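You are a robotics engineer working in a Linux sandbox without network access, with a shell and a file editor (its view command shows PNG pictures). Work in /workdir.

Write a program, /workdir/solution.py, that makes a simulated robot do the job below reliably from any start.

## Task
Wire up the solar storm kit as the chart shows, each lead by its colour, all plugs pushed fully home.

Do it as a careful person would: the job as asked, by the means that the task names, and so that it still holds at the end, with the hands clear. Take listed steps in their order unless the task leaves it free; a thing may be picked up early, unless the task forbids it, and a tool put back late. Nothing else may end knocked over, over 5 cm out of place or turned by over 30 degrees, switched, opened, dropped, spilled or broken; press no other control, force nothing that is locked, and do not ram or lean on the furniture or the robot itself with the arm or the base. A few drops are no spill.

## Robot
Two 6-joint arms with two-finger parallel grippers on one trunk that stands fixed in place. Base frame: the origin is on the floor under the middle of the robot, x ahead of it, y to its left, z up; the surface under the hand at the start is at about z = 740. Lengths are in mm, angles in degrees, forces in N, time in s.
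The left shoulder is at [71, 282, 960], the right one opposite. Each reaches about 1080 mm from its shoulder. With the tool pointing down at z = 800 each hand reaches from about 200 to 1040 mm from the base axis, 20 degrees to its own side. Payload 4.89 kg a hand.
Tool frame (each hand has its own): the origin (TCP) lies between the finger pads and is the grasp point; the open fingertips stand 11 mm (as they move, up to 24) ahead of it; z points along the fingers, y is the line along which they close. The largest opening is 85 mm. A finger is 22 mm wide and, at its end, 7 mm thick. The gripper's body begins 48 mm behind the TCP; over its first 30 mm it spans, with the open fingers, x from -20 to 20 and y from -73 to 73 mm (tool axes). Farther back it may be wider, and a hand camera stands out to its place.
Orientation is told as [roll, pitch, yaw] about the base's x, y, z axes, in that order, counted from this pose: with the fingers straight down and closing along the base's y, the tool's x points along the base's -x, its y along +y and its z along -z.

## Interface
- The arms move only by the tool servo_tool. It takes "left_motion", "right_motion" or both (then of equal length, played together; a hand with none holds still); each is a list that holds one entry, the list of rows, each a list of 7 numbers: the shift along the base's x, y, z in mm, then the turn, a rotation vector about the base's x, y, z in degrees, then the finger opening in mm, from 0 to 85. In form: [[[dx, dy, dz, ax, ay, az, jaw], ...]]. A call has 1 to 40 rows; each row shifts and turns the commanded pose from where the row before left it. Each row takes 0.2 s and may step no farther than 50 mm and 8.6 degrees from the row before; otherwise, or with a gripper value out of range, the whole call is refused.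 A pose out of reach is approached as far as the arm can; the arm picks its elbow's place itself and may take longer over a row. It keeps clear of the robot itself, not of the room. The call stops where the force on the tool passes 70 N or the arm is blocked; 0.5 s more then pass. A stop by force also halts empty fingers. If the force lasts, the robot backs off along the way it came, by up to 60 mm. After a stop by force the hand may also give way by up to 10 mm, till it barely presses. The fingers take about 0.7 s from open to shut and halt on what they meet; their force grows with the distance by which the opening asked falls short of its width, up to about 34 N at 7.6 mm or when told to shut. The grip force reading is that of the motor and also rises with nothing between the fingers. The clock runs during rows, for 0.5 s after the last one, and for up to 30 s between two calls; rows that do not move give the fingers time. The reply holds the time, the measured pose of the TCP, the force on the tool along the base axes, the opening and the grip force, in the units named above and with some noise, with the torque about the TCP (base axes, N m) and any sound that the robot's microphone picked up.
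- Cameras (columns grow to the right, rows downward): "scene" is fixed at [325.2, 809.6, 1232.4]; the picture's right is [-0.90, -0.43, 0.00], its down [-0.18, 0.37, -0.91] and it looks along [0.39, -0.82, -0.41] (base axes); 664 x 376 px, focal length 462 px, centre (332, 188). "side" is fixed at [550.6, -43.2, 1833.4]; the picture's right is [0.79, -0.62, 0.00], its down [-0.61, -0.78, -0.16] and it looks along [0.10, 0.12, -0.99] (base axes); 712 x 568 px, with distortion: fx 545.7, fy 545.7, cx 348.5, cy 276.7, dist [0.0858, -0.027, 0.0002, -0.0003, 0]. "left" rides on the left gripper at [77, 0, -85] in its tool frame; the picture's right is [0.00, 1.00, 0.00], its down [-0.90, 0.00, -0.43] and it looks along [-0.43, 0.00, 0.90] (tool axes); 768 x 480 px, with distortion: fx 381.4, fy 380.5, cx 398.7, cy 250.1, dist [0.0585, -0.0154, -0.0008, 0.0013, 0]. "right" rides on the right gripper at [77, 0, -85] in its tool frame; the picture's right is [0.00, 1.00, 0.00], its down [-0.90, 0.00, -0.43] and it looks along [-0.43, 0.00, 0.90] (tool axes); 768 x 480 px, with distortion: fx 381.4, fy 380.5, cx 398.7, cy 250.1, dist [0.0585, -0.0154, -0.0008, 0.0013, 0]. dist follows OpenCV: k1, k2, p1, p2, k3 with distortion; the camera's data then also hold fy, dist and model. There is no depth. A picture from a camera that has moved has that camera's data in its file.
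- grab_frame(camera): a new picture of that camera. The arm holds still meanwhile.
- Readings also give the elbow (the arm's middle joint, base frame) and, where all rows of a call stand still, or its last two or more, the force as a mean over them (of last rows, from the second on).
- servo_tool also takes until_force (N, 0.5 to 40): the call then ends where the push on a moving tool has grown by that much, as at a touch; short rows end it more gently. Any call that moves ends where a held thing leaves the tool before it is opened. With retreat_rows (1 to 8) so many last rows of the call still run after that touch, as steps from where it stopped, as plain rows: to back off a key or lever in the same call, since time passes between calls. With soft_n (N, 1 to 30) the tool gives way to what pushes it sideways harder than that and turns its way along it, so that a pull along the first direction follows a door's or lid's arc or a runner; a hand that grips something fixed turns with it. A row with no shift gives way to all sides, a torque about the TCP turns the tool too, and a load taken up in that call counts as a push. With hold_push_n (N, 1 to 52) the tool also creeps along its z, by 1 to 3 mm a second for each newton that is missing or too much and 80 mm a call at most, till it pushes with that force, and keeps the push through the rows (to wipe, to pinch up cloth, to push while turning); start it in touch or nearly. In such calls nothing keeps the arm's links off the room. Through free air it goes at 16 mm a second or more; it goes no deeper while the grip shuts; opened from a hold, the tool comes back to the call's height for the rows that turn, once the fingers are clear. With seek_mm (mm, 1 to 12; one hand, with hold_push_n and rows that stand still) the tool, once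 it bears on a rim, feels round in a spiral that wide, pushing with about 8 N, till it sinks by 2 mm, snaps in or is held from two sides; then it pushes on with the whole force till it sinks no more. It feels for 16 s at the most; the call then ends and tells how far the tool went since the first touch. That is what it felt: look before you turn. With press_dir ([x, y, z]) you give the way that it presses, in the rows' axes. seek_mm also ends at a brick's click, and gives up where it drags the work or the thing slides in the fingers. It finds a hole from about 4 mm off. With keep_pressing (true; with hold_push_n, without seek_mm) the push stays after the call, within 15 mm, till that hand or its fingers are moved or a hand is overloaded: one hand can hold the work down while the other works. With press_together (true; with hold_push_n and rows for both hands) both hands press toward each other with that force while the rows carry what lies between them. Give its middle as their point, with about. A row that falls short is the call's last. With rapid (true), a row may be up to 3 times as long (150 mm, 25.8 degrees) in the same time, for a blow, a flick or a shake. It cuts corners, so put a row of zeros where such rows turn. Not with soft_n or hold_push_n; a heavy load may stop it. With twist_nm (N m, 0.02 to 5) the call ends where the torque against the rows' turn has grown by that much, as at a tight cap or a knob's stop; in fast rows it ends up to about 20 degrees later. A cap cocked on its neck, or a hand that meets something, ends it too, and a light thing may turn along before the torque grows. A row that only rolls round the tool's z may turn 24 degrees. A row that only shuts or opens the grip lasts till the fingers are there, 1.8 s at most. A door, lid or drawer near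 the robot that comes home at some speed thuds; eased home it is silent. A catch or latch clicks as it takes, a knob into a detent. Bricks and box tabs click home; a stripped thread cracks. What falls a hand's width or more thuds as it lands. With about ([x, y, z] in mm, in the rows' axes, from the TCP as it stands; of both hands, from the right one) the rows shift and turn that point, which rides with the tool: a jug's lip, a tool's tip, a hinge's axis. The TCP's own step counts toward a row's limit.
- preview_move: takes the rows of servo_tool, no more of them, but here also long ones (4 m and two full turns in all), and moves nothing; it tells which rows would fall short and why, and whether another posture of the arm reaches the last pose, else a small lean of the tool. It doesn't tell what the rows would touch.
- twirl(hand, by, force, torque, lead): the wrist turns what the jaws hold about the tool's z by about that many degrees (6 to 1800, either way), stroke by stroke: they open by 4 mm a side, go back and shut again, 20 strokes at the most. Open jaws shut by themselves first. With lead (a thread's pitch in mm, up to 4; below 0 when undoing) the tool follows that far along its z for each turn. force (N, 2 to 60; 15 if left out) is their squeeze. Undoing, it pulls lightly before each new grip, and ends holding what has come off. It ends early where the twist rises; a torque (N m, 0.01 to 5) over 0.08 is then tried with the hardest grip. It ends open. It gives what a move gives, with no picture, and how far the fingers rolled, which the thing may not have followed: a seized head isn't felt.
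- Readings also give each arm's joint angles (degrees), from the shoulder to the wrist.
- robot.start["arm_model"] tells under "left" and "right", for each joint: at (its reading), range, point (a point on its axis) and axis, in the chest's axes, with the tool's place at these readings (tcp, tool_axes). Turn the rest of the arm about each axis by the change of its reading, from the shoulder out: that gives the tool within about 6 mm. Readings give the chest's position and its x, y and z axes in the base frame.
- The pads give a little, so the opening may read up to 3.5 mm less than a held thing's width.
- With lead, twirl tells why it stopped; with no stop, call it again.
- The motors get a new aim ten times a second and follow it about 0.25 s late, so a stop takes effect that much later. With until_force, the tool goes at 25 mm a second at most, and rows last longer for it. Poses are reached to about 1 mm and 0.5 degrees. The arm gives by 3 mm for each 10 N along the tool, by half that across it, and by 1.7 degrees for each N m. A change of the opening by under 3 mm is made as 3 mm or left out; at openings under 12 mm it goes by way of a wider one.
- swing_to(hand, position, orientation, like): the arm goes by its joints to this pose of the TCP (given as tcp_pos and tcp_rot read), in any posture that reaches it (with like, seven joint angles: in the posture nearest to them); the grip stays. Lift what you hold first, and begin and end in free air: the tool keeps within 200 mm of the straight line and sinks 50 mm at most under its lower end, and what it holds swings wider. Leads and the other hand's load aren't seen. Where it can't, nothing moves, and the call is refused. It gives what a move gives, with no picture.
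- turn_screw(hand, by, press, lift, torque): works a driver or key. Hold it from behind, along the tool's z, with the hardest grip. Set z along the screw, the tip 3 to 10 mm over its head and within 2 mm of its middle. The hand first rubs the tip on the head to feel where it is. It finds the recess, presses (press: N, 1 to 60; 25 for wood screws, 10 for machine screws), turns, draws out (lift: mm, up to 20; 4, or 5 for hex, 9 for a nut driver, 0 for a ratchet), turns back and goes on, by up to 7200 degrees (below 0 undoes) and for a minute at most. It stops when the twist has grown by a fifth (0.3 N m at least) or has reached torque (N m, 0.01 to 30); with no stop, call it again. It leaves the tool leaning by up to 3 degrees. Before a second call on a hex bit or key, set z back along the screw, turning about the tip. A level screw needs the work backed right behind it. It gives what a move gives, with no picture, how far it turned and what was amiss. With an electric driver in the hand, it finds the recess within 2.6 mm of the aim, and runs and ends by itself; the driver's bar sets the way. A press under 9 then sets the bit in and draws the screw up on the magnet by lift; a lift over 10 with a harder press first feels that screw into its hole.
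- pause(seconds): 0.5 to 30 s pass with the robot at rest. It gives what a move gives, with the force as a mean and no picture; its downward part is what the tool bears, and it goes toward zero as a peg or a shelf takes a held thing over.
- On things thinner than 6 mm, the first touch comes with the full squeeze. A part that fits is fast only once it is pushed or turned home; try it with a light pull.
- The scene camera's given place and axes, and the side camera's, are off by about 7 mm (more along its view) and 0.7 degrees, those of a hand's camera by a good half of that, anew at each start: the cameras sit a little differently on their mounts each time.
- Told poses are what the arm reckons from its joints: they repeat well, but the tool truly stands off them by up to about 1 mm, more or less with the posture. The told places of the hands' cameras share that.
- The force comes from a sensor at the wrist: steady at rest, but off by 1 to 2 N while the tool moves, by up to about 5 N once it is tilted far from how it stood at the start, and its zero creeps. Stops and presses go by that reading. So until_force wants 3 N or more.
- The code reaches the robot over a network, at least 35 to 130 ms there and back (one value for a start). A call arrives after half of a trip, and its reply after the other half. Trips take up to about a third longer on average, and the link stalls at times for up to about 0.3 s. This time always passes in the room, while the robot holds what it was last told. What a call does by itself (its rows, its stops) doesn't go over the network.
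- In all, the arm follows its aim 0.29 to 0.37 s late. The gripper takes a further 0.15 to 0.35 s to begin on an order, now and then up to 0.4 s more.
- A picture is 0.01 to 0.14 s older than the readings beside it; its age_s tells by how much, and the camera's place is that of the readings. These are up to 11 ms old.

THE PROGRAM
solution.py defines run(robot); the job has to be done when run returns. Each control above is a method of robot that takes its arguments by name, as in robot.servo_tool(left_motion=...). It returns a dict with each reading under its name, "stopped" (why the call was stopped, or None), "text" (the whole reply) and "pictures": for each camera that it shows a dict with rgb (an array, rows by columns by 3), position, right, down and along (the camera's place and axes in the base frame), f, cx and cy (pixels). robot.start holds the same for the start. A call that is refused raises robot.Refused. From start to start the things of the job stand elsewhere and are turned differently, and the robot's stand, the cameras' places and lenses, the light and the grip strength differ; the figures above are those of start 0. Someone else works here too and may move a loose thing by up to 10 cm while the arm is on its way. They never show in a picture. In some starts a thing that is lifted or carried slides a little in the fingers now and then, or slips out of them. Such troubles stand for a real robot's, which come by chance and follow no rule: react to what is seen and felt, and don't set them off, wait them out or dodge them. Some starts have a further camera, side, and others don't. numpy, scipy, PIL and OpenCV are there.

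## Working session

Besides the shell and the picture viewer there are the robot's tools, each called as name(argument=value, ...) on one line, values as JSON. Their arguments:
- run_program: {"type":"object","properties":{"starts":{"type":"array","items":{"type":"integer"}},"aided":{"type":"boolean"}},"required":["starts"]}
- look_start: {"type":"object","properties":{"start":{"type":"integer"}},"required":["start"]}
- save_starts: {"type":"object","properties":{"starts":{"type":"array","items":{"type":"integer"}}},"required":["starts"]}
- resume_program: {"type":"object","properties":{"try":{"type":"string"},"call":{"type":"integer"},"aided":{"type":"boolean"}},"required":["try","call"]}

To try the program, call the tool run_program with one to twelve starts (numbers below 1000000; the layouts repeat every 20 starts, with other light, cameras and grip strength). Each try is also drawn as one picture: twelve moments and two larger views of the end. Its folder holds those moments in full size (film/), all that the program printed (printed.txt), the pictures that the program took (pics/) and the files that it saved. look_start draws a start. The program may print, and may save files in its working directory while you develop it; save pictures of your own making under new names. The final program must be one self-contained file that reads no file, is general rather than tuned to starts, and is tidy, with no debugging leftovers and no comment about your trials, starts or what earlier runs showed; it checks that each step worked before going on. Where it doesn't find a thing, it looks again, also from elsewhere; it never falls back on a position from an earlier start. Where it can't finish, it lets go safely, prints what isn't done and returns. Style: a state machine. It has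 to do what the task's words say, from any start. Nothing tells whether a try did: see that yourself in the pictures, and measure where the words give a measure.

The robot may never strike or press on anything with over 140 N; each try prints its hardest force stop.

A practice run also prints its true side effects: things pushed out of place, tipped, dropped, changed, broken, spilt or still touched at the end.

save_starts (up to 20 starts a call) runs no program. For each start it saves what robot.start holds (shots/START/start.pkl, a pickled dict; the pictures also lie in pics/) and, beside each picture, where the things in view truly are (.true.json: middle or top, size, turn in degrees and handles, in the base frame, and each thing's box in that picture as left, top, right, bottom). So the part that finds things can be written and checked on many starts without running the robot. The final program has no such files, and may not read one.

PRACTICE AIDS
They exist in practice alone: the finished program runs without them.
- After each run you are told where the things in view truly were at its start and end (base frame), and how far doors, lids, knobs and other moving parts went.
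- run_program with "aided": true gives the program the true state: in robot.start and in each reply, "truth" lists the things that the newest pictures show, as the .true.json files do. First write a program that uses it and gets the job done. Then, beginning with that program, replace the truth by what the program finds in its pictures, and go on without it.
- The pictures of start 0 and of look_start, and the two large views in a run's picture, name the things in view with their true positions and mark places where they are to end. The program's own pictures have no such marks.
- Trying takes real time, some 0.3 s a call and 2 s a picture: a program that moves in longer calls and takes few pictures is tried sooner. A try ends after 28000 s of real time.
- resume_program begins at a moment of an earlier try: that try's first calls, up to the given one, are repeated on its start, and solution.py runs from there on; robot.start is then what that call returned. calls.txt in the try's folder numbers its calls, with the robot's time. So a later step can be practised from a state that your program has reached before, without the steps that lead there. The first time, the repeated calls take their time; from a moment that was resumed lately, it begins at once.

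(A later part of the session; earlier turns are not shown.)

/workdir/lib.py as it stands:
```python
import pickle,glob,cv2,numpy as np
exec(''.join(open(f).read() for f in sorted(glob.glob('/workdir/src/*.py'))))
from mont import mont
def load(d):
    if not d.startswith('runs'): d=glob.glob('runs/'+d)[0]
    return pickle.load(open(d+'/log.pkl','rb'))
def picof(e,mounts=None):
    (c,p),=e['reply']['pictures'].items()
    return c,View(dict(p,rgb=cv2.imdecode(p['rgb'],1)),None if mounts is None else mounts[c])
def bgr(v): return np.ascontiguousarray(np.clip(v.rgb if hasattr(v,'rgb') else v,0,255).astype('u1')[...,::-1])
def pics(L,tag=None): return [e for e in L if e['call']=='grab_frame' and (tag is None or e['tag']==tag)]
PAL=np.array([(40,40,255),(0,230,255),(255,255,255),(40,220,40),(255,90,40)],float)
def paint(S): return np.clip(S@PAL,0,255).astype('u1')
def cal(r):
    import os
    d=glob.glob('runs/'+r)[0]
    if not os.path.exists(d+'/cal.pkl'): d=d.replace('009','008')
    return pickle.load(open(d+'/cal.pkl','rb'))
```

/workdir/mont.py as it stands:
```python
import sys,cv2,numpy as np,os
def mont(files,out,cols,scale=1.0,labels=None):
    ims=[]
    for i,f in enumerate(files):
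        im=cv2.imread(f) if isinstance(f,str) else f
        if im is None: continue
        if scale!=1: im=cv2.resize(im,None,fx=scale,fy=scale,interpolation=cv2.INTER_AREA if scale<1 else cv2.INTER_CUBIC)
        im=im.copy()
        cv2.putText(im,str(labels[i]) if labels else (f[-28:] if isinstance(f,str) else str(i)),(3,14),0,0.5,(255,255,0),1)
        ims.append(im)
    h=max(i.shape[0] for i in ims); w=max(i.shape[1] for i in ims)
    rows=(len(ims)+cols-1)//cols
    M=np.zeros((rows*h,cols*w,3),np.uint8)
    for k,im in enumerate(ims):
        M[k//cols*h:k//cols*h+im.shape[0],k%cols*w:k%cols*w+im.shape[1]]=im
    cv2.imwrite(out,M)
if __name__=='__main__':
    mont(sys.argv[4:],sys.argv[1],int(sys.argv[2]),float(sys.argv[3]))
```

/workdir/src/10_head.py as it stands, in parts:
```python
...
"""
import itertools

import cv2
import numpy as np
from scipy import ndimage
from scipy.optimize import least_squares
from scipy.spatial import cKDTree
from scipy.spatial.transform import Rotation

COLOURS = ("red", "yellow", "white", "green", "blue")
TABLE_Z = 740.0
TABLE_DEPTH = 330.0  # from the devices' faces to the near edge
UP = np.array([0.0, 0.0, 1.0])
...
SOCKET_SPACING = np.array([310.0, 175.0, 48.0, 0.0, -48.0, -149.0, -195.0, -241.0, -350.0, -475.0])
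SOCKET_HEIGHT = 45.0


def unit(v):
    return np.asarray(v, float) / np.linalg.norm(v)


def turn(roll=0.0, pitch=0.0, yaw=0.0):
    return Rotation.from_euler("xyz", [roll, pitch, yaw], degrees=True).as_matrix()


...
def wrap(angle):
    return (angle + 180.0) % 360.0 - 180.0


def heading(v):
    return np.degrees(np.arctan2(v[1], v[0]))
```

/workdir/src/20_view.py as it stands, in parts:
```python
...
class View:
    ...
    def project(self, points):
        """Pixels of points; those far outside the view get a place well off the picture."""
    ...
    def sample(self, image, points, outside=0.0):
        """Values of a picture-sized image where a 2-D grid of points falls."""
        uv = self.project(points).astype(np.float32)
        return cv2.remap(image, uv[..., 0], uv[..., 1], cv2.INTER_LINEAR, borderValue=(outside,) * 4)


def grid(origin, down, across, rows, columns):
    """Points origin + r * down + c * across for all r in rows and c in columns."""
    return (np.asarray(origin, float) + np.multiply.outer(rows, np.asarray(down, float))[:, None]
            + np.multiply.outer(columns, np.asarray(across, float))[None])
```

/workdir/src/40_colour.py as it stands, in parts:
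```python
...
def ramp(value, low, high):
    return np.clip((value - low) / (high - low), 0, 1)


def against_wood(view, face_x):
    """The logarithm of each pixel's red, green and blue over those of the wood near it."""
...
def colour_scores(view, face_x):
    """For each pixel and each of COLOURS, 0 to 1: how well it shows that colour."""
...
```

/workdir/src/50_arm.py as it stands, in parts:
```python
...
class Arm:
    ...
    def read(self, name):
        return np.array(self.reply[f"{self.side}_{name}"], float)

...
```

View /workdir/v/a.png

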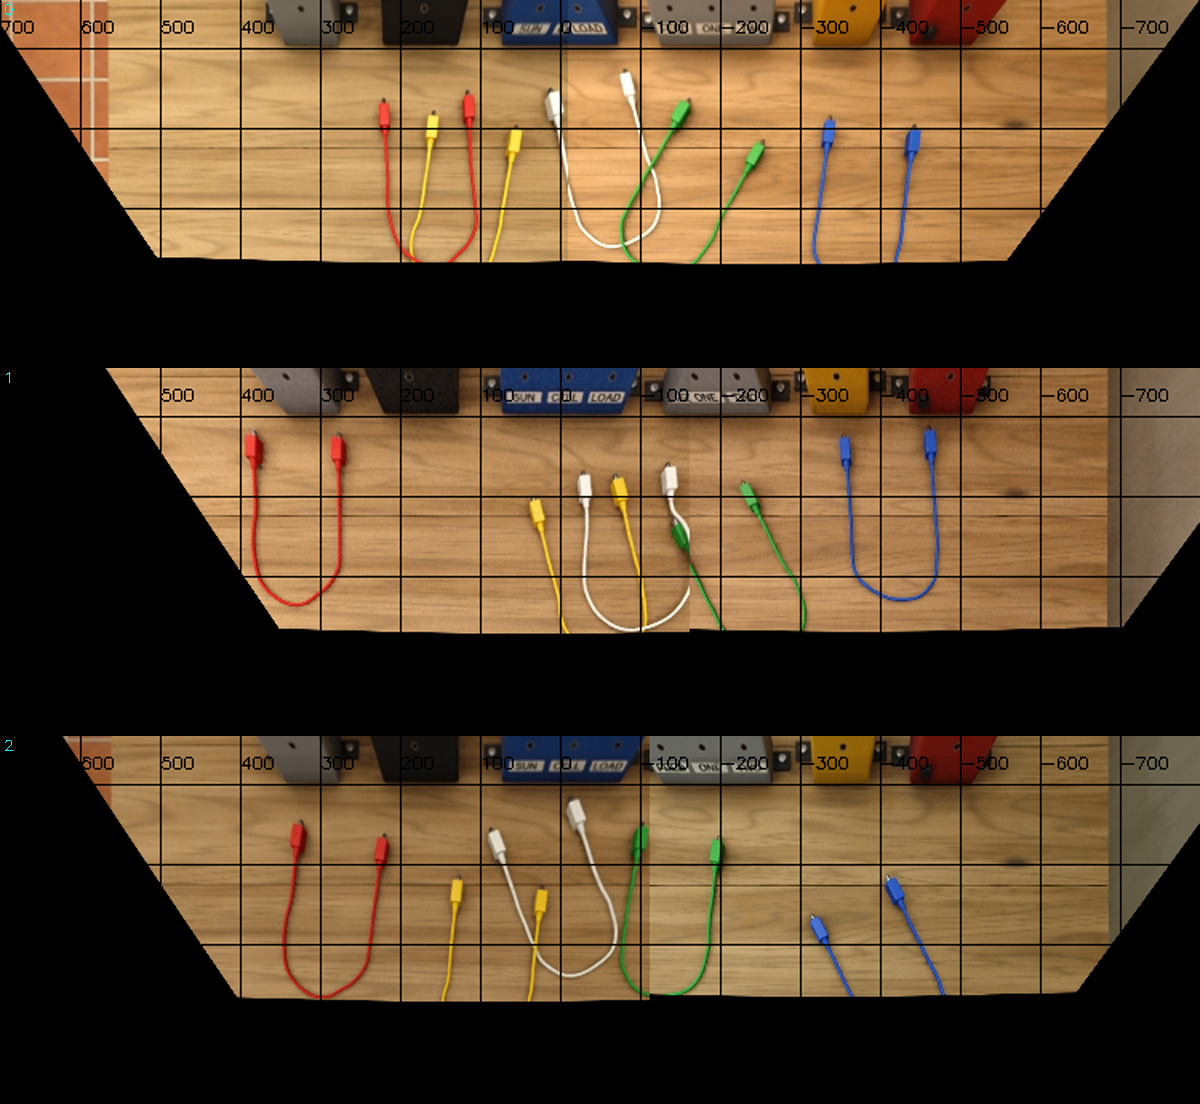

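```bash
cd /workdir && python - <<'E'
s=open('src/10_head.py').read()
s=s.replace("from scipy import ndimage\n","from scipy import ndimage, sparse\n").replace("from scipy.spatial import cKDTree\n","from scipy.sparse.csgraph import dijkstra\nfrom scipy.spatial import cKDTree\n")
s=s.replace("import itertools\n","import itertools\nfrom dataclasses import dataclass\n")
s=s.replace("SOCKET_HEIGHT = 45.0\n","""SOCKET_HEIGHT = 45.0
TABLE_ENDS = (-675.0, 555.0)  # left of CELL
PLUG_HALF = np.array([14.0, 6.5, 6.5])  # half of a plug's body: along the pin, across, up
PLUG_TAIL = 26.0  # from the body's middle to where the cable begins
CABLE_Z = TABLE_Z + 3.5
""")
s=s.replace('''def heading(v):
    return np.degrees(np.arctan2(v[1], v[0]))
''','''def heading(v):
    return np.degrees(np.arctan2(v[1], v[0]))


def ahead(yaw):
    return turn(yaw=yaw)[:, 0]


def gap(a, b):
    """The distance as seen from above."""
    return np.linalg.norm((np.asarray(a) - b)[..., :2], axis=-1)
''')
open('src/10_head.py','w').write(s)
E
cat > src/42_leads.py <<'E'

# ---------------------------------------------------------------- plugs and cables in a picture

@dataclass
class Plug:
    pos: np.ndarray
    yaw: float
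    match: float = 1.0
    socket: int = None  # the socket that it sits in

    def at(self, along):
        return self.pos + along * ahead(self.yaw)


def plug_probes(margin):
    """Points in a plug's own axes: on its top, on its tail, and `margin` outside its edges."""
    top = np.array([[a, b, PLUG_HALF[2]] for a in np.linspace(-12.5, 12.5, 7) for b in (-4.8, 0, 4.8)])
    tail = np.array([[a, 0.0, 1.5] for a in (-19, -22, -25, -29, -33, -37)])
    rim = []
    for axis, count in enumerate((7, 5, 3)):
        for t, *sides in itertools.product(np.linspace(-0.9, 0.9, count), (-1, 1), (-1, 1)):
            rim.append(np.insert(np.delete(PLUG_HALF + margin, axis) * sides, axis, t * PLUG_HALF[axis]))
    rim += [[a, side * (4.5 + margin), 0.0] for a in (-21, -25) for side in (-1, 1)]
    return top, tail, np.array(rim)


def hidden_by_plug(points, eye, margin):
    """Which points (in a plug's axes) lie on a line from the eye through its body or tail."""
    rays = points - eye
    hidden = np.zeros(len(points), bool)
    for middle, half in (([0, 0, 0], PLUG_HALF), ([-26, 0, 0], np.array([12.0, 3.5, 3.5]))):
        cuts = (np.array([-half - 0.7 * margin, half + 0.7 * margin]) + middle - eye)[:, None] / (rays + 1e-9)
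        hidden |= cuts.min(0).max(1) < cuts.max(0).min(1)
    return hidden


def fit_plug(view, body, cable, guess, yaws, shifts, margin):
    """The best match of a level plug among the guess's turns and shifts, in a body's and a cable's colour scores."""
    top, tail, rim = plug_probes(margin)
    places = guess.pos + shifts
    best = Plug(guess.pos, guess.yaw, -np.inf)
    for yaw in guess.yaw + np.asarray(yaws, float):
        axes = turn(yaw=yaw)
        around = rim[~hidden_by_plug(rim, (view.pos - guess.pos) @ axes, margin)]
        on_top, on_tail, beside = (view.sample(image, places[:, None] + probes @ axes.T).mean(1)
                                   for image, probes in ((body, top), (cable, tail), (body, around)))
        match = on_top * (0.6 + 0.4 * on_tail) - beside
        if match.max() > best.match:
            best = Plug(places[match.argmax()], wrap(yaw), match.max())
    return best


def square(reach, step):
    ticks = np.arange(-reach, reach + step / 2, step)
    return grid(np.zeros(3), [1, 0, 0], [0, 1, 0], ticks, ticks).reshape(-1, 3)


def cheapest_path(cost, start, goal):
    """The cells (row, column) of the cheapest way over a map of costs."""
    index = np.arange(cost.size).reshape(cost.shape)
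    links = [(index[:, :-1], index[:, 1:], 1.0), (index[:-1], index[1:], 1.0),
             (index[:-1, :-1], index[1:, 1:], 1.414), (index[:-1, 1:], index[1:, :-1], 1.414)]
    sources, targets, prices = (np.concatenate(part) for part in zip(*(
        (a.ravel(), b.ravel(), length * (cost.flat[a.ravel()] + cost.flat[b.ravel()])) for a, b, length in links)))
    graph = sparse.csr_matrix((prices, (sources, targets)), shape=(cost.size, cost.size))
    _, before = dijkstra(graph, directed=False, indices=index[goal], return_predecessors=True)
    path = [index[start]]
    while before[path[-1]] >= 0:
        path.append(before[path[-1]])
    return np.stack(np.unravel_index(path, cost.shape), -1)


def resample(points, step):
    run = np.r_[0, np.cumsum(np.linalg.norm(np.diff(points, axis=0), axis=1))]
    return np.stack([np.interp(np.arange(0, run[-1] + 1e-6, step), run, axis) for axis in points.T], -1)


@dataclass
class Lead:
    """A lead as seen: its two plugs, the cable from the first to the second, and what lies over it."""
    colour: str
    plugs: list
    path: np.ndarray
    under: list  # (colour of the other lead, index into path)
    sight: "Sight"


class Sight:
    """What one picture shows of the leads."""

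    CELL = 2.0
    PATH_STEP = 1.0

    def __init__(self, view, sockets):
        self.view, self.sockets = view, sockets
        self.face_x = sockets[:, 0].mean()
        scores = colour_scores(view, self.face_x)
        self.scores = {colour: np.ascontiguousarray(scores[..., k]) for k, colour in enumerate(COLOURS)}
        ends = np.clip(view.pos[1] + np.array([-520, 520]), *(sockets[3, 1] + np.array(TABLE_ENDS)))
        self.points = grid([self.face_x, 0, CABLE_Z], [-1, 0, 0], [0, 1, 0],
                           np.arange(0, TABLE_DEPTH, self.CELL), np.arange(*ends, self.CELL))
        self.unseen = view.sample(np.zeros_like(scores[..., 0]), self.points, 1.0) > 0
        self.unseen[-2:] = True
        self.maps = {colour: view.sample(image, self.points) * ~self.unseen for colour, image in self.scores.items()}

    def body_scores(self, colour):
        """In a glare, a yellow plug's top is white."""
        return np.clip(self.scores[colour] + self.scores["white"] * (colour == "yellow"), 0, 1)

    def loose_plugs(self, colour):
        """The plugs of a colour that lie on the table, the best match first."""
        body, cable = self.body_scores(colour), self.scores[colour]
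        points = self.points + (TABLE_Z + 2 * PLUG_HALF[2] - CABLE_Z) * UP
        thick = cv2.GaussianBlur(self.view.sample(body, points), (0, 0), 4.5 / self.CELL) * ~self.unseen
        thick[:6] = 0
        thick *= cv2.dilate(self.maps[colour], np.ones((15, 15))) > 0.5
        peaks = np.argwhere((thick == ndimage.maximum_filter(thick, 13)) & (thick > 0.5))
        found = []
        for row, column in sorted(peaks, key=lambda peak: -thick[tuple(peak)])[:8]:
            plug = Plug(points[row, column] - PLUG_HALF[2] * UP, 0.0)
            plug = fit_plug(self.view, body, cable, plug, np.arange(0, 360, 15), square(9, 3), 4.0)
            found.append(fit_plug(self.view, body, cable, plug, np.arange(-9, 10, 3), square(3, 1), 2.0))
        plugs = []
        for plug in sorted(found, key=lambda p: -p.match):
            if plug.match > 0.3 and all(gap(plug.pos, other.pos) > 18 for other in plugs):
                plugs.append(plug)
        return plugs

    def cell(self, point):
        """The map's cell behind a point, as the camera sees it."""
        on_table = point + (point - self.view.pos) * (CABLE_Z - point[2]) / (point[2] - self.view.pos[2])
        row, column = np.round((on_table - self.points[0, 0])[:2] * [-1, 1] / self.CELL).astype(int)
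        return np.clip(row, 0, self.points.shape[0] - 1), np.clip(column, 0, self.points.shape[1] - 1)

    def trace(self, colour, plugs):
        """Follows the cable from the first plug to the second; it may pass under others or out of sight."""
        own = ramp(cv2.GaussianBlur(self.maps[colour], (0, 0), 0.8), 0.05, 0.8)
        others = np.max([m for c, m in self.maps.items() if c != colour], axis=0)
        cost = np.where(self.unseen, 3.0, np.exp(4.0 * (1 - np.maximum(own, 0.4 * others))))
        cells = cheapest_path(cost, *(self.cell(plug.at(-PLUG_TAIL)) for plug in plugs))
        path = resample(ndimage.gaussian_filter1d(self.points[tuple(cells.T)], 2, axis=0, mode="nearest"), self.PATH_STEP)
        ends = [np.array([plug.at(a) + PLUG_HALF[2] * UP * (a > -14) for a in np.arange(12, -PLUG_TAIL, -self.PATH_STEP)])
                for plug in plugs]
        return Lead(colour, plugs, path, self.crossings(colour, np.vstack([ends[0], path, ends[1][::-1]]), len(ends[0])), self)

    def crossings(self, colour, line, lead_in):
        """Where another colour hides this one along a line: (that colour, the index counted from lead_in)."""
        along = {c: ndimage.uniform_filter1d(self.view.sample(image, line[None])[0], 3) for c, image in self.scores.items()}
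        own = self.view.sample(self.body_scores(colour), line[None])[0]
        depth = self.face_x - line[:, 0]
        over_table = (depth > 12) & (depth < TABLE_DEPTH - 6) & (line[:, 2] < TABLE_Z + 20)
        found = []
        for other in COLOURS:
            hides = (along[other] > along[colour] + 0.3) & over_table & (other != colour)
            labels, count = ndimage.label(ndimage.binary_closing(hides, np.ones(5)))
            found += [(other, int(np.flatnonzero(labels == k).mean()) - lead_in) for k in range(1, count + 1)]
        return found
E
cat > t3.py <<'E'
from lib import *
import sys,time
ims=[];lab=[];E=[]
specs=[(r[5:],'top') for r in sorted(glob.glob('runs/008*'))]+[(r[5:],'top ') for r in sorted(glob.glob('runs/009*')) if r[-2:]!='t6']
for r,tag in specs:
    L=load(r); so,m=cal(r)[:2]
    for e in [e for e in pics(L) if (e['tag']=='top' if tag=='top' else e['tag'] in('top apex yellow','top apex blue','top white1'))]:
        v=picof(e,m)[1]; t=time.time(); S=Sight(v,so); im=bgr(v)
        for col in COLOURS:
            P=S.loose_plugs(col)
            T=[t_ for t_ in e['reply']['truth'] if t_['name']==col+' plug']
            for p in P:
                t_=min(T,key=lambda q:gap(q['centre'],p.pos)) if T else None
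                if t_ is None or gap(t_['centre'],p.pos)>10: print('FALSE',r,e['tag'],col,p.match.round(2),v.project(p.pos).round())
                else: E.append((*((p.pos-t_['centre'])@turn(yaw=p.yaw))[:2],wrap(p.yaw-t_['yaw']-90),p.match))
                cv2.line(im,tuple(v.project(p.at(-14)+6*UP).astype(int)),tuple(v.project(p.at(24)+6*UP).astype(int)),(0,0,0),1)
            for t_ in T:
                uv=v.project(t_['centre'])
                if 20<uv[0]<748 and 20<uv[1]<280 and not any(gap(t_['centre'],p.pos)<10 for p in P): print('MISS',r,e['tag'],col,uv.round())
            if len(P)>=2:
                ld=S.trace(col,P[:2])
                cv2.polylines(im,[v.project(ld.path).astype(np.int32)],False,(0,0,0),1)
                for c,i in ld.under: cv2.circle(im,tuple(v.project(ld.path[np.clip(i,0,len(ld.path)-1)]).astype(int)),8,tuple(PAL[COLOURS.index(c)]*.9),2)
        ims.append(im[:350]); lab.append(r+e['tag']); t=time.time()-t
E=np.array(E); print(t,len(E),E.mean(0),E.std(0),np.abs(E).max(0),np.sort(E[:,3])[:10])
mont(ims[:15],'v/a.png',3,0.9,lab)
E
python t3.py
```

```text
FALSE 008_start0 top red 0.53 [322.  41.]
FALSE 008_start0 top red 0.49 [443.  45.]
FALSE 008_start0 top red 0.37 [271.  47.]
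FALSE 008_start0 top red 0.32 [81. 28.]
FALSE 008_start0 top red 0.31 [195.  42.]
FALSE 008_start0 top yellow 0.38 [278.  72.]
FALSE 008_start0 top yellow 0.32 [743.  15.]
FALSE 008_start0 top yellow 0.32 [635.  15.]
FALSE 008_start0 top green 0.56 [ 93. 210.]
FALSE 008_start0 top red 0.35 [228.  39.]
FALSE 008_start0 top white 0.5 [741. 260.]
FALSE 008_start0 top white 0.46 [639. 234.]
FALSE 008_start0 top white 0.33 [657.  14.]
FALSE 008_start15 top red 0.66 [149.  27.]
FALSE 008_start15 top red 0.59 [413.  37.]
FALSE 008_start15 top red 0.49 [198.  40.]
FALSE 008_start15 top red 0.46 [525.  39.]
FALSE 008_start15 top yellow 0.57 [194. 174.]
FALSE 008_start15 top yellow 0.48 [169.  46.]
FALSE 008_start15 top yellow 0.41 [262.  32.]
FALSE 008_start15 top yellow 0.38 [193.  18.]
FALSE 008_start15 top yellow 0.34 [243.  21.]
FALSE 008_start15 top green 0.62 [ 35. 221.]
FALSE 008_start15 top green 0.6 [ 21. 142.]
FALSE 008_start15 top green 0.43 [37. 95.]
FALSE 008_start15 top red 0.36 [226.  39.]
FALSE 008_start15 top red 0.33 [337.  41.]
FALSE 008_start15 top yellow 0.44 [673.  20.]
FALSE 008_start15 top yellow 0.43 [708. 148.]
FALSE 008_start15 top yellow 0.38 [616.  21.]
FALSE 008_start16 top red 0.88 [304.  37.]
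FALSE 008_start16 top red 0.7 [550. 291.]
FALSE 008_start16 top red 0.61 [417.  39.]
FALSE 008_start16 top red 0.6 [193.  37.]
FALSE 008_start16 top red 0.51 [327.  38.]
FALSE 008_start16 top red 0.41 [240.  38.]
FALSE 008_start16 top red 0.35 [116.  27.]
FALSE 008_start16 top yellow 0.4 [159. 101.]
FALSE 008_start16 top white 0.49 [621.  13.]
FALSE 008_start16 top white 0.47 [742.   8.]
FALSE 008_start16 top white 0.45 [689.  10.]
FALSE 008_start16 top white 0.43 [520.  14.]
FALSE 008_start16 top white 0.43 [127. 218.]
FALSE 008_start16 top white 0.41 [587.  13.]
FALSE 008_start16 top red 0.57 [226.  43.]
FALSE 008_start16 top red 0.47 [420.  42.]
FALSE 008_start16 top red 0.33 [266.  54.]
FALSE 008_start16 top red 0.32 [456.  44.]
FALSE 008_start16 top yellow 0.36 [597.  97.]
FALSE 008_start4 top red 0.54 [148.  43.]
FALSE 008_start4 top red 0.52 [198.  45.]
FALSE 008_start4 top red 0.39 [78. 26.]
FALSE 008_start4 top red 0.39 [532.  55.]
FALSE 008_start4 top red 0.36 [495.  63.]
FALSE 008_start4 top red 0.36 [419.  49.]
FALSE 008_start4 top yellow 0.57 [270. 148.]
FALSE 008_start4 top blue 0.48 [ 12. 300.]
FALSE 008_start4 top red 0.39 [235.  35.]
FALSE 008_start4 top yellow 0.51 [701. 137.]
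FALSE 008_start4 top white 0.47 [745.  11.]
FALSE 008_start4 top white 0.44 [680.  11.]
FALSE 009_start0 top apex yellow red 0.4 [395. 133.]
FALSE 009_start0 top apex yellow red 0.39 [120. 131.]
FALSE 009_start0 top apex yellow red 0.35 [492. 130.]
FALSE 009_start0 top apex yellow red 0.33 [220. 131.]
FALSE 009_start0 top apex yellow yellow 0.6 [425. 132.]
FALSE 009_start0 top apex yellow yellow 0.41 [329. 162.]
FALSE 009_start0 top apex yellow green 0.55 [152. 306.]
FALSE 009_start0 top white1 red 0.64 [193. 128.]
FALSE 009_start0 top white1 red 0.47 [634. 131.]
FALSE 009_start0 top white1 yellow 0.4 [568. 111.]
FALSE 009_start0 top white1 blue 0.78 [207. 386.]
FALSE 009_start0 top apex blue red 0.63 [192. 130.]
FALSE 009_start0 top apex blue red 0.45 [628. 127.]
FALSE 009_start0 top apex blue red 0.4 [658. 169.]
FALSE 009_start0 top apex blue red 0.37 [267. 131.]
FALSE 009_start0 top apex blue red 0.37 [241. 132.]
FALSE 009_start0 top apex blue red 0.36 [298. 129.]
FALSE 009_start0 top apex blue red 0.31 [335. 139.]
FALSE 009_start0 top apex blue yellow 0.35 [565. 122.]
FALSE 009_start16 top apex yellow red 0.9 [218. 123.]
FALSE 009_start16 top apex yellow red 0.64 [297. 129.]
FALSE 009_start16 top apex yellow red 0.58 [252. 131.]
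FALSE 009_start16 top apex yellow red 0.51 [123. 127.]
FALSE 009_start16 top apex yellow yellow 0.51 [752. 232.]
FALSE 009_start16 top apex yellow yellow 0.5 [238. 181.]
FALSE 009_start16 top apex yellow yellow 0.47 [232. 116.]
FALSE 009_start16 top apex yellow white 0.53 [201. 315.]
FALSE 009_start16 top apex yellow white 0.47 [179. 223.]
FALSE 009_start16 top apex yellow green 0.43 [ 19. 180.]
FALSE 009_start16 top apex yellow green 0.38 [ 53. 142.]
FALSE 009_start16 top white1 red 0.65 [277. 131.]
FALSE 009_start16 top white1 red 0.55 [308. 135.]
FALSE 009_start16 top white1 red 0.52 [200. 131.]
FALSE 009_start16 top white1 red 0.38 [242. 129.]
FALSE 009_start16 top white1 yellow 0.49 [469. 133.]
FALSE 009_start16 top white1 green 0.5 [323. 309.]
FALSE 009_start16 top apex blue red 0.78 [197. 130.]
FALSE 009_start16 top apex blue red 0.65 [278. 132.]
FALSE 009_start16 top apex blue red 0.62 [307. 134.]
FALSE 009_start16 top apex blue red 0.56 [338. 130.]
FALSE 009_start16 top apex blue red 0.4 [244. 130.]
FALSE 009_start16 top apex blue yellow 0.63 [573. 165.]
FALSE 009_start16 top apex blue yellow 0.42 [467. 135.]
FALSE 009_start4 top apex yellow red 0.56 [245. 124.]
FALSE 009_start4 top apex yellow red 0.43 [174. 125.]
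FALSE 009_start4 top apex yellow red 0.41 [541.  89.]
FALSE 009_start4 top apex yellow red 0.35 [122.  94.]
FALSE 009_start4 top apex yellow red 0.32 [473. 116.]
FALSE 009_start4 top white1 red 0.61 [204. 128.]
FALSE 009_start4 top white1 red 0.6 [309. 129.]
FALSE 009_start4 top white1 red 0.43 [242. 129.]
FALSE 009_start4 top white1 yellow 0.55 [583. 169.]
FALSE 009_start4 top white1 yellow 0.43 [700. 155.]
FALSE 009_start4 top white1 yellow 0.41 [593. 125.]
FALSE 009_start4 top white1 white 0.35 [601. 128.]
FALSE 009_start4 top white1 white 0.32 [563. 112.]
FALSE 009_start4 top apex blue red 0.62 [303. 124.]
FALSE 009_start4 top apex blue red 0.6 [205. 130.]
FALSE 009_start4 top apex blue red 0.43 [241. 127.]
FALSE 009_start4 top apex blue red 0.39 [570. 131.]
FALSE 009_start4 top apex blue red 0.34 [459. 129.]
FALSE 009_start4 top apex blue yellow 0.54 [580. 177.]
FALSE 009_start4 top apex blue yellow 0.43 [700. 154.]
FALSE 009_start4 top apex blue yellow 0.4 [594. 114.]
FALSE 009_start4 top apex blue white 0.42 [612. 128.]
FALSE 009_start4 top apex blue blue 0.59 [397. 116.]
0.5024845600128174 128 [-0.07294266  0.17142713 -0.2578125   0.95353888] [1.52030638 2.02552495 2.03579719 0.08765347] [5.37553415 7.23071404 8.         1.        ] [0.54281098 0.59939796 0.63285583 0.66017163 0.68332464 0.72205985
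 0.74725795 0.7545594  0.79142833 0.81667757]
```

View /workdir/v/a.png

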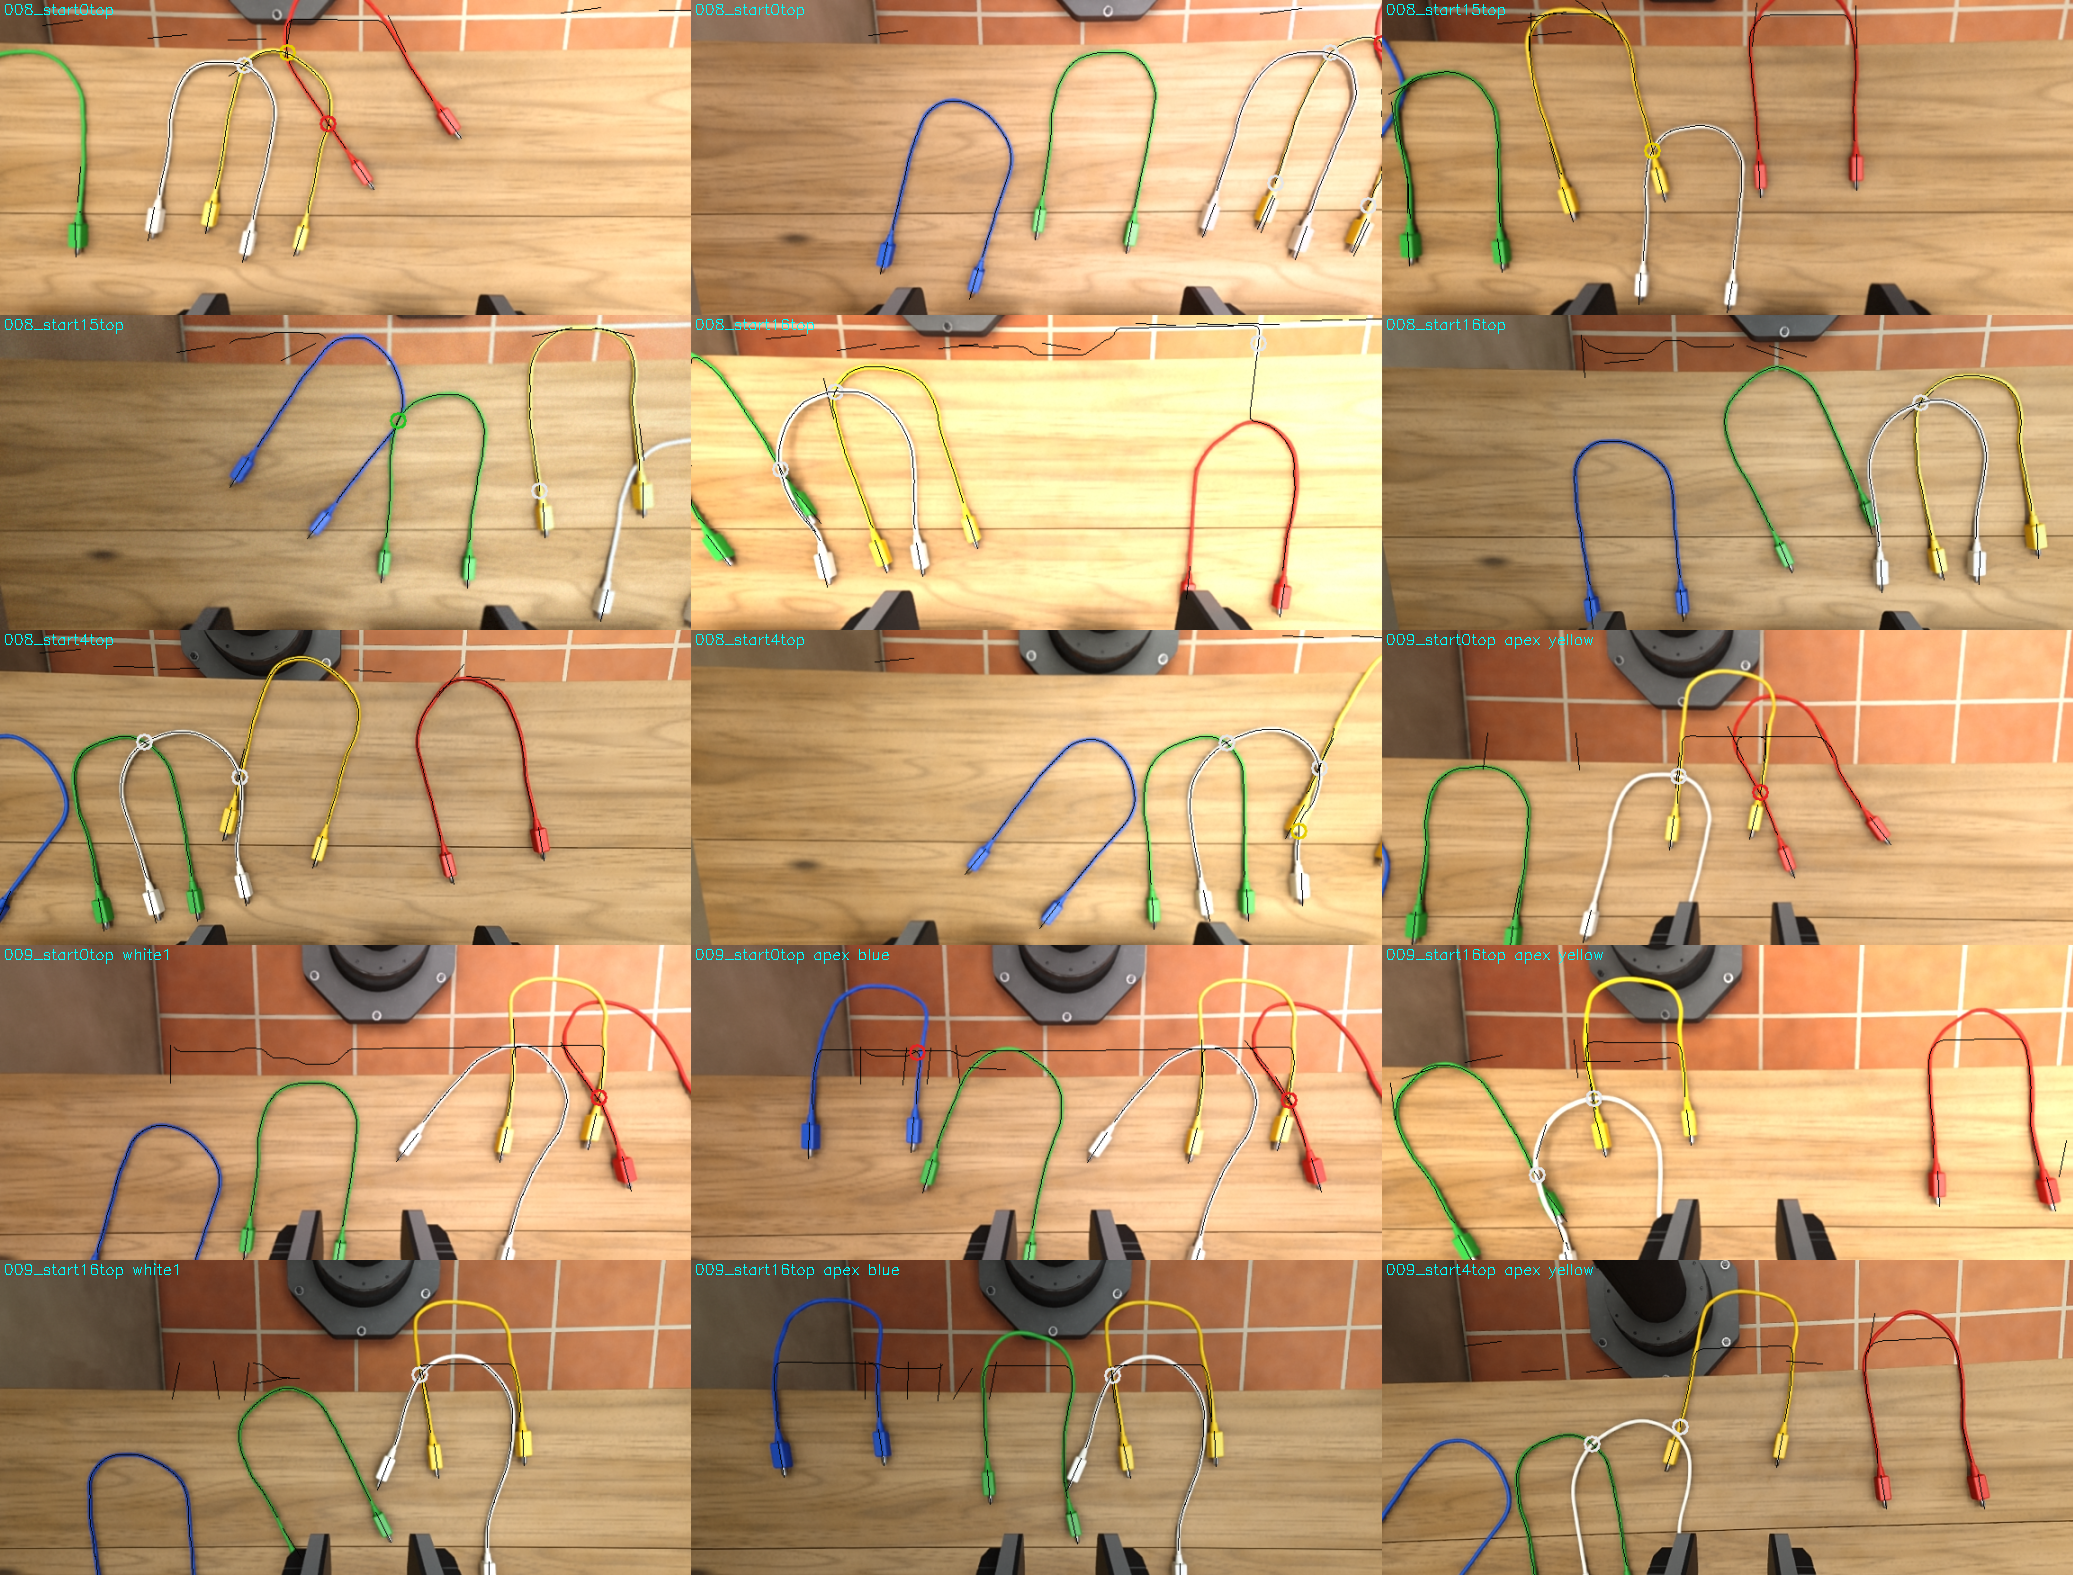

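```bash
cd /workdir && python - <<'E'
from lib import *
for r in ('008_start0','008_start15','008_start16','008_start4'):
    L=load(r); so,m=cal(r)[:2]
    for e in pics(L,'top'):
        v=picof(e,m)[1]; T=against_wood(v,so[3,0])
        ds=np.arange(260,350.); G=grid([so[3,0],0,740],[-1,0,0],[0,1,0],ds,v.pos[1]+np.arange(-150,150.))
        w=np.median(v.sample(np.ascontiguousarray(T[...,0]-T[...,1]),G),1)
        print(r,ds[np.argmax(w>0.12)],end=' | ')
E
python - <<'E'
s=open('/workdir/src/42_leads.py').read()
s=s.replace('''    return top, tail, np.array(rim)
''','''    beyond = np.array([[a, b, 0.0] for a in (29, 34) for b in (-4, 0, 4)])
    return top, tail, np.array(rim), beyond
''').replace("on its top, on its tail, and `margin` outside its edges.","on its top, on its tail, `margin` outside its edges, beyond its pin.")
s=s.replace("top, tail, rim = plug_probes","top, tail, rim, beyond = plug_probes")
s=s.replace('''        on_top, on_tail, beside = (view.sample(image, places[:, None] + probes @ axes.T).mean(1)
                                   for image, probes in ((body, top), (cable, tail), (body, around)))
        match = on_top * (0.6 + 0.4 * on_tail) - beside
''','''        on_top, on_tail, beside, in_front = (
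            view.sample(image, places[:, None] + probes @ axes.T).mean(1)
            for image, probes in ((body, top), (cable, tail), (body, around), (cable, beyond)))
        match = on_top * (0.6 + 0.4 * on_tail) - beside - 0.3 * in_front
''').replace("        thick[:6] = 0\n","        thick[:6] = thick[-7:] = 0\n")
open('/workdir/src/42_leads.py','w').write(s)
E
sed -i 's/TABLE_DEPTH = 330.0/TABLE_DEPTH = 298.0/' src/10_head.py; python t3.py | awk '!/FALSE/ || $(NF-2)>0.5 || $(NF-3)+0>0.5' | tail -40
```

```text
008_start0 299.0 | 008_start0 299.0 | 008_start15 300.0 | 008_start15 299.0 | 008_start16 299.0 | 008_start16 299.0 | 008_start4 300.0 | 008_start4 299.0 | FALSE 008_start0 top green 0.44 [ 95. 211.]
FALSE 008_start15 top green 0.55 [ 35. 223.]
FALSE 008_start15 top green 0.5 [ 30. 165.]
FALSE 008_start15 top green 0.45 [ 21. 142.]
FALSE 008_start16 top red 0.7 [550. 291.]
FALSE 008_start16 top red 0.52 [659. 239.]
FALSE 008_start4 top blue 0.48 [ 12. 300.]
FALSE 009_start0 top white1 blue 0.73 [207. 386.]
FALSE 009_start16 top apex yellow white 0.53 [201. 315.]
FALSE 009_start16 top apex yellow green 0.43 [ 19. 180.]
0.3142235279083252 128 [-0.04138191  0.15067724 -0.2578125   0.95134098] [1.51113871 2.03147761 2.04727751 0.09044217] [5.37553415 7.23071404 8.         1.        ] [0.54120386 0.59306401 0.63292062 0.66168261 0.66341907 0.68396842
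 0.72020864 0.75378013 0.78716797 0.79554439]
```

```bash
cd /workdir && python - <<'E'
from lib import *
ims=[];lab=[]
for r in sorted(glob.glob('runs/006*'))[:6]:
    L=load(r); so,m=pickle.load(open(r+'/cal.pkl','rb'))[:2]
    for e in pics(L,'chart'):
        v=picof(e,m)[1]; ims.append(bgr(v)[::-1,::-1][140:]); lab.append(r[-7:]+' %s'%(v.pos-so[3]*[1,1,0]).round())
mont(ims,'v/a.png',2,1.2,lab)
E
```

```text
(no output)
```

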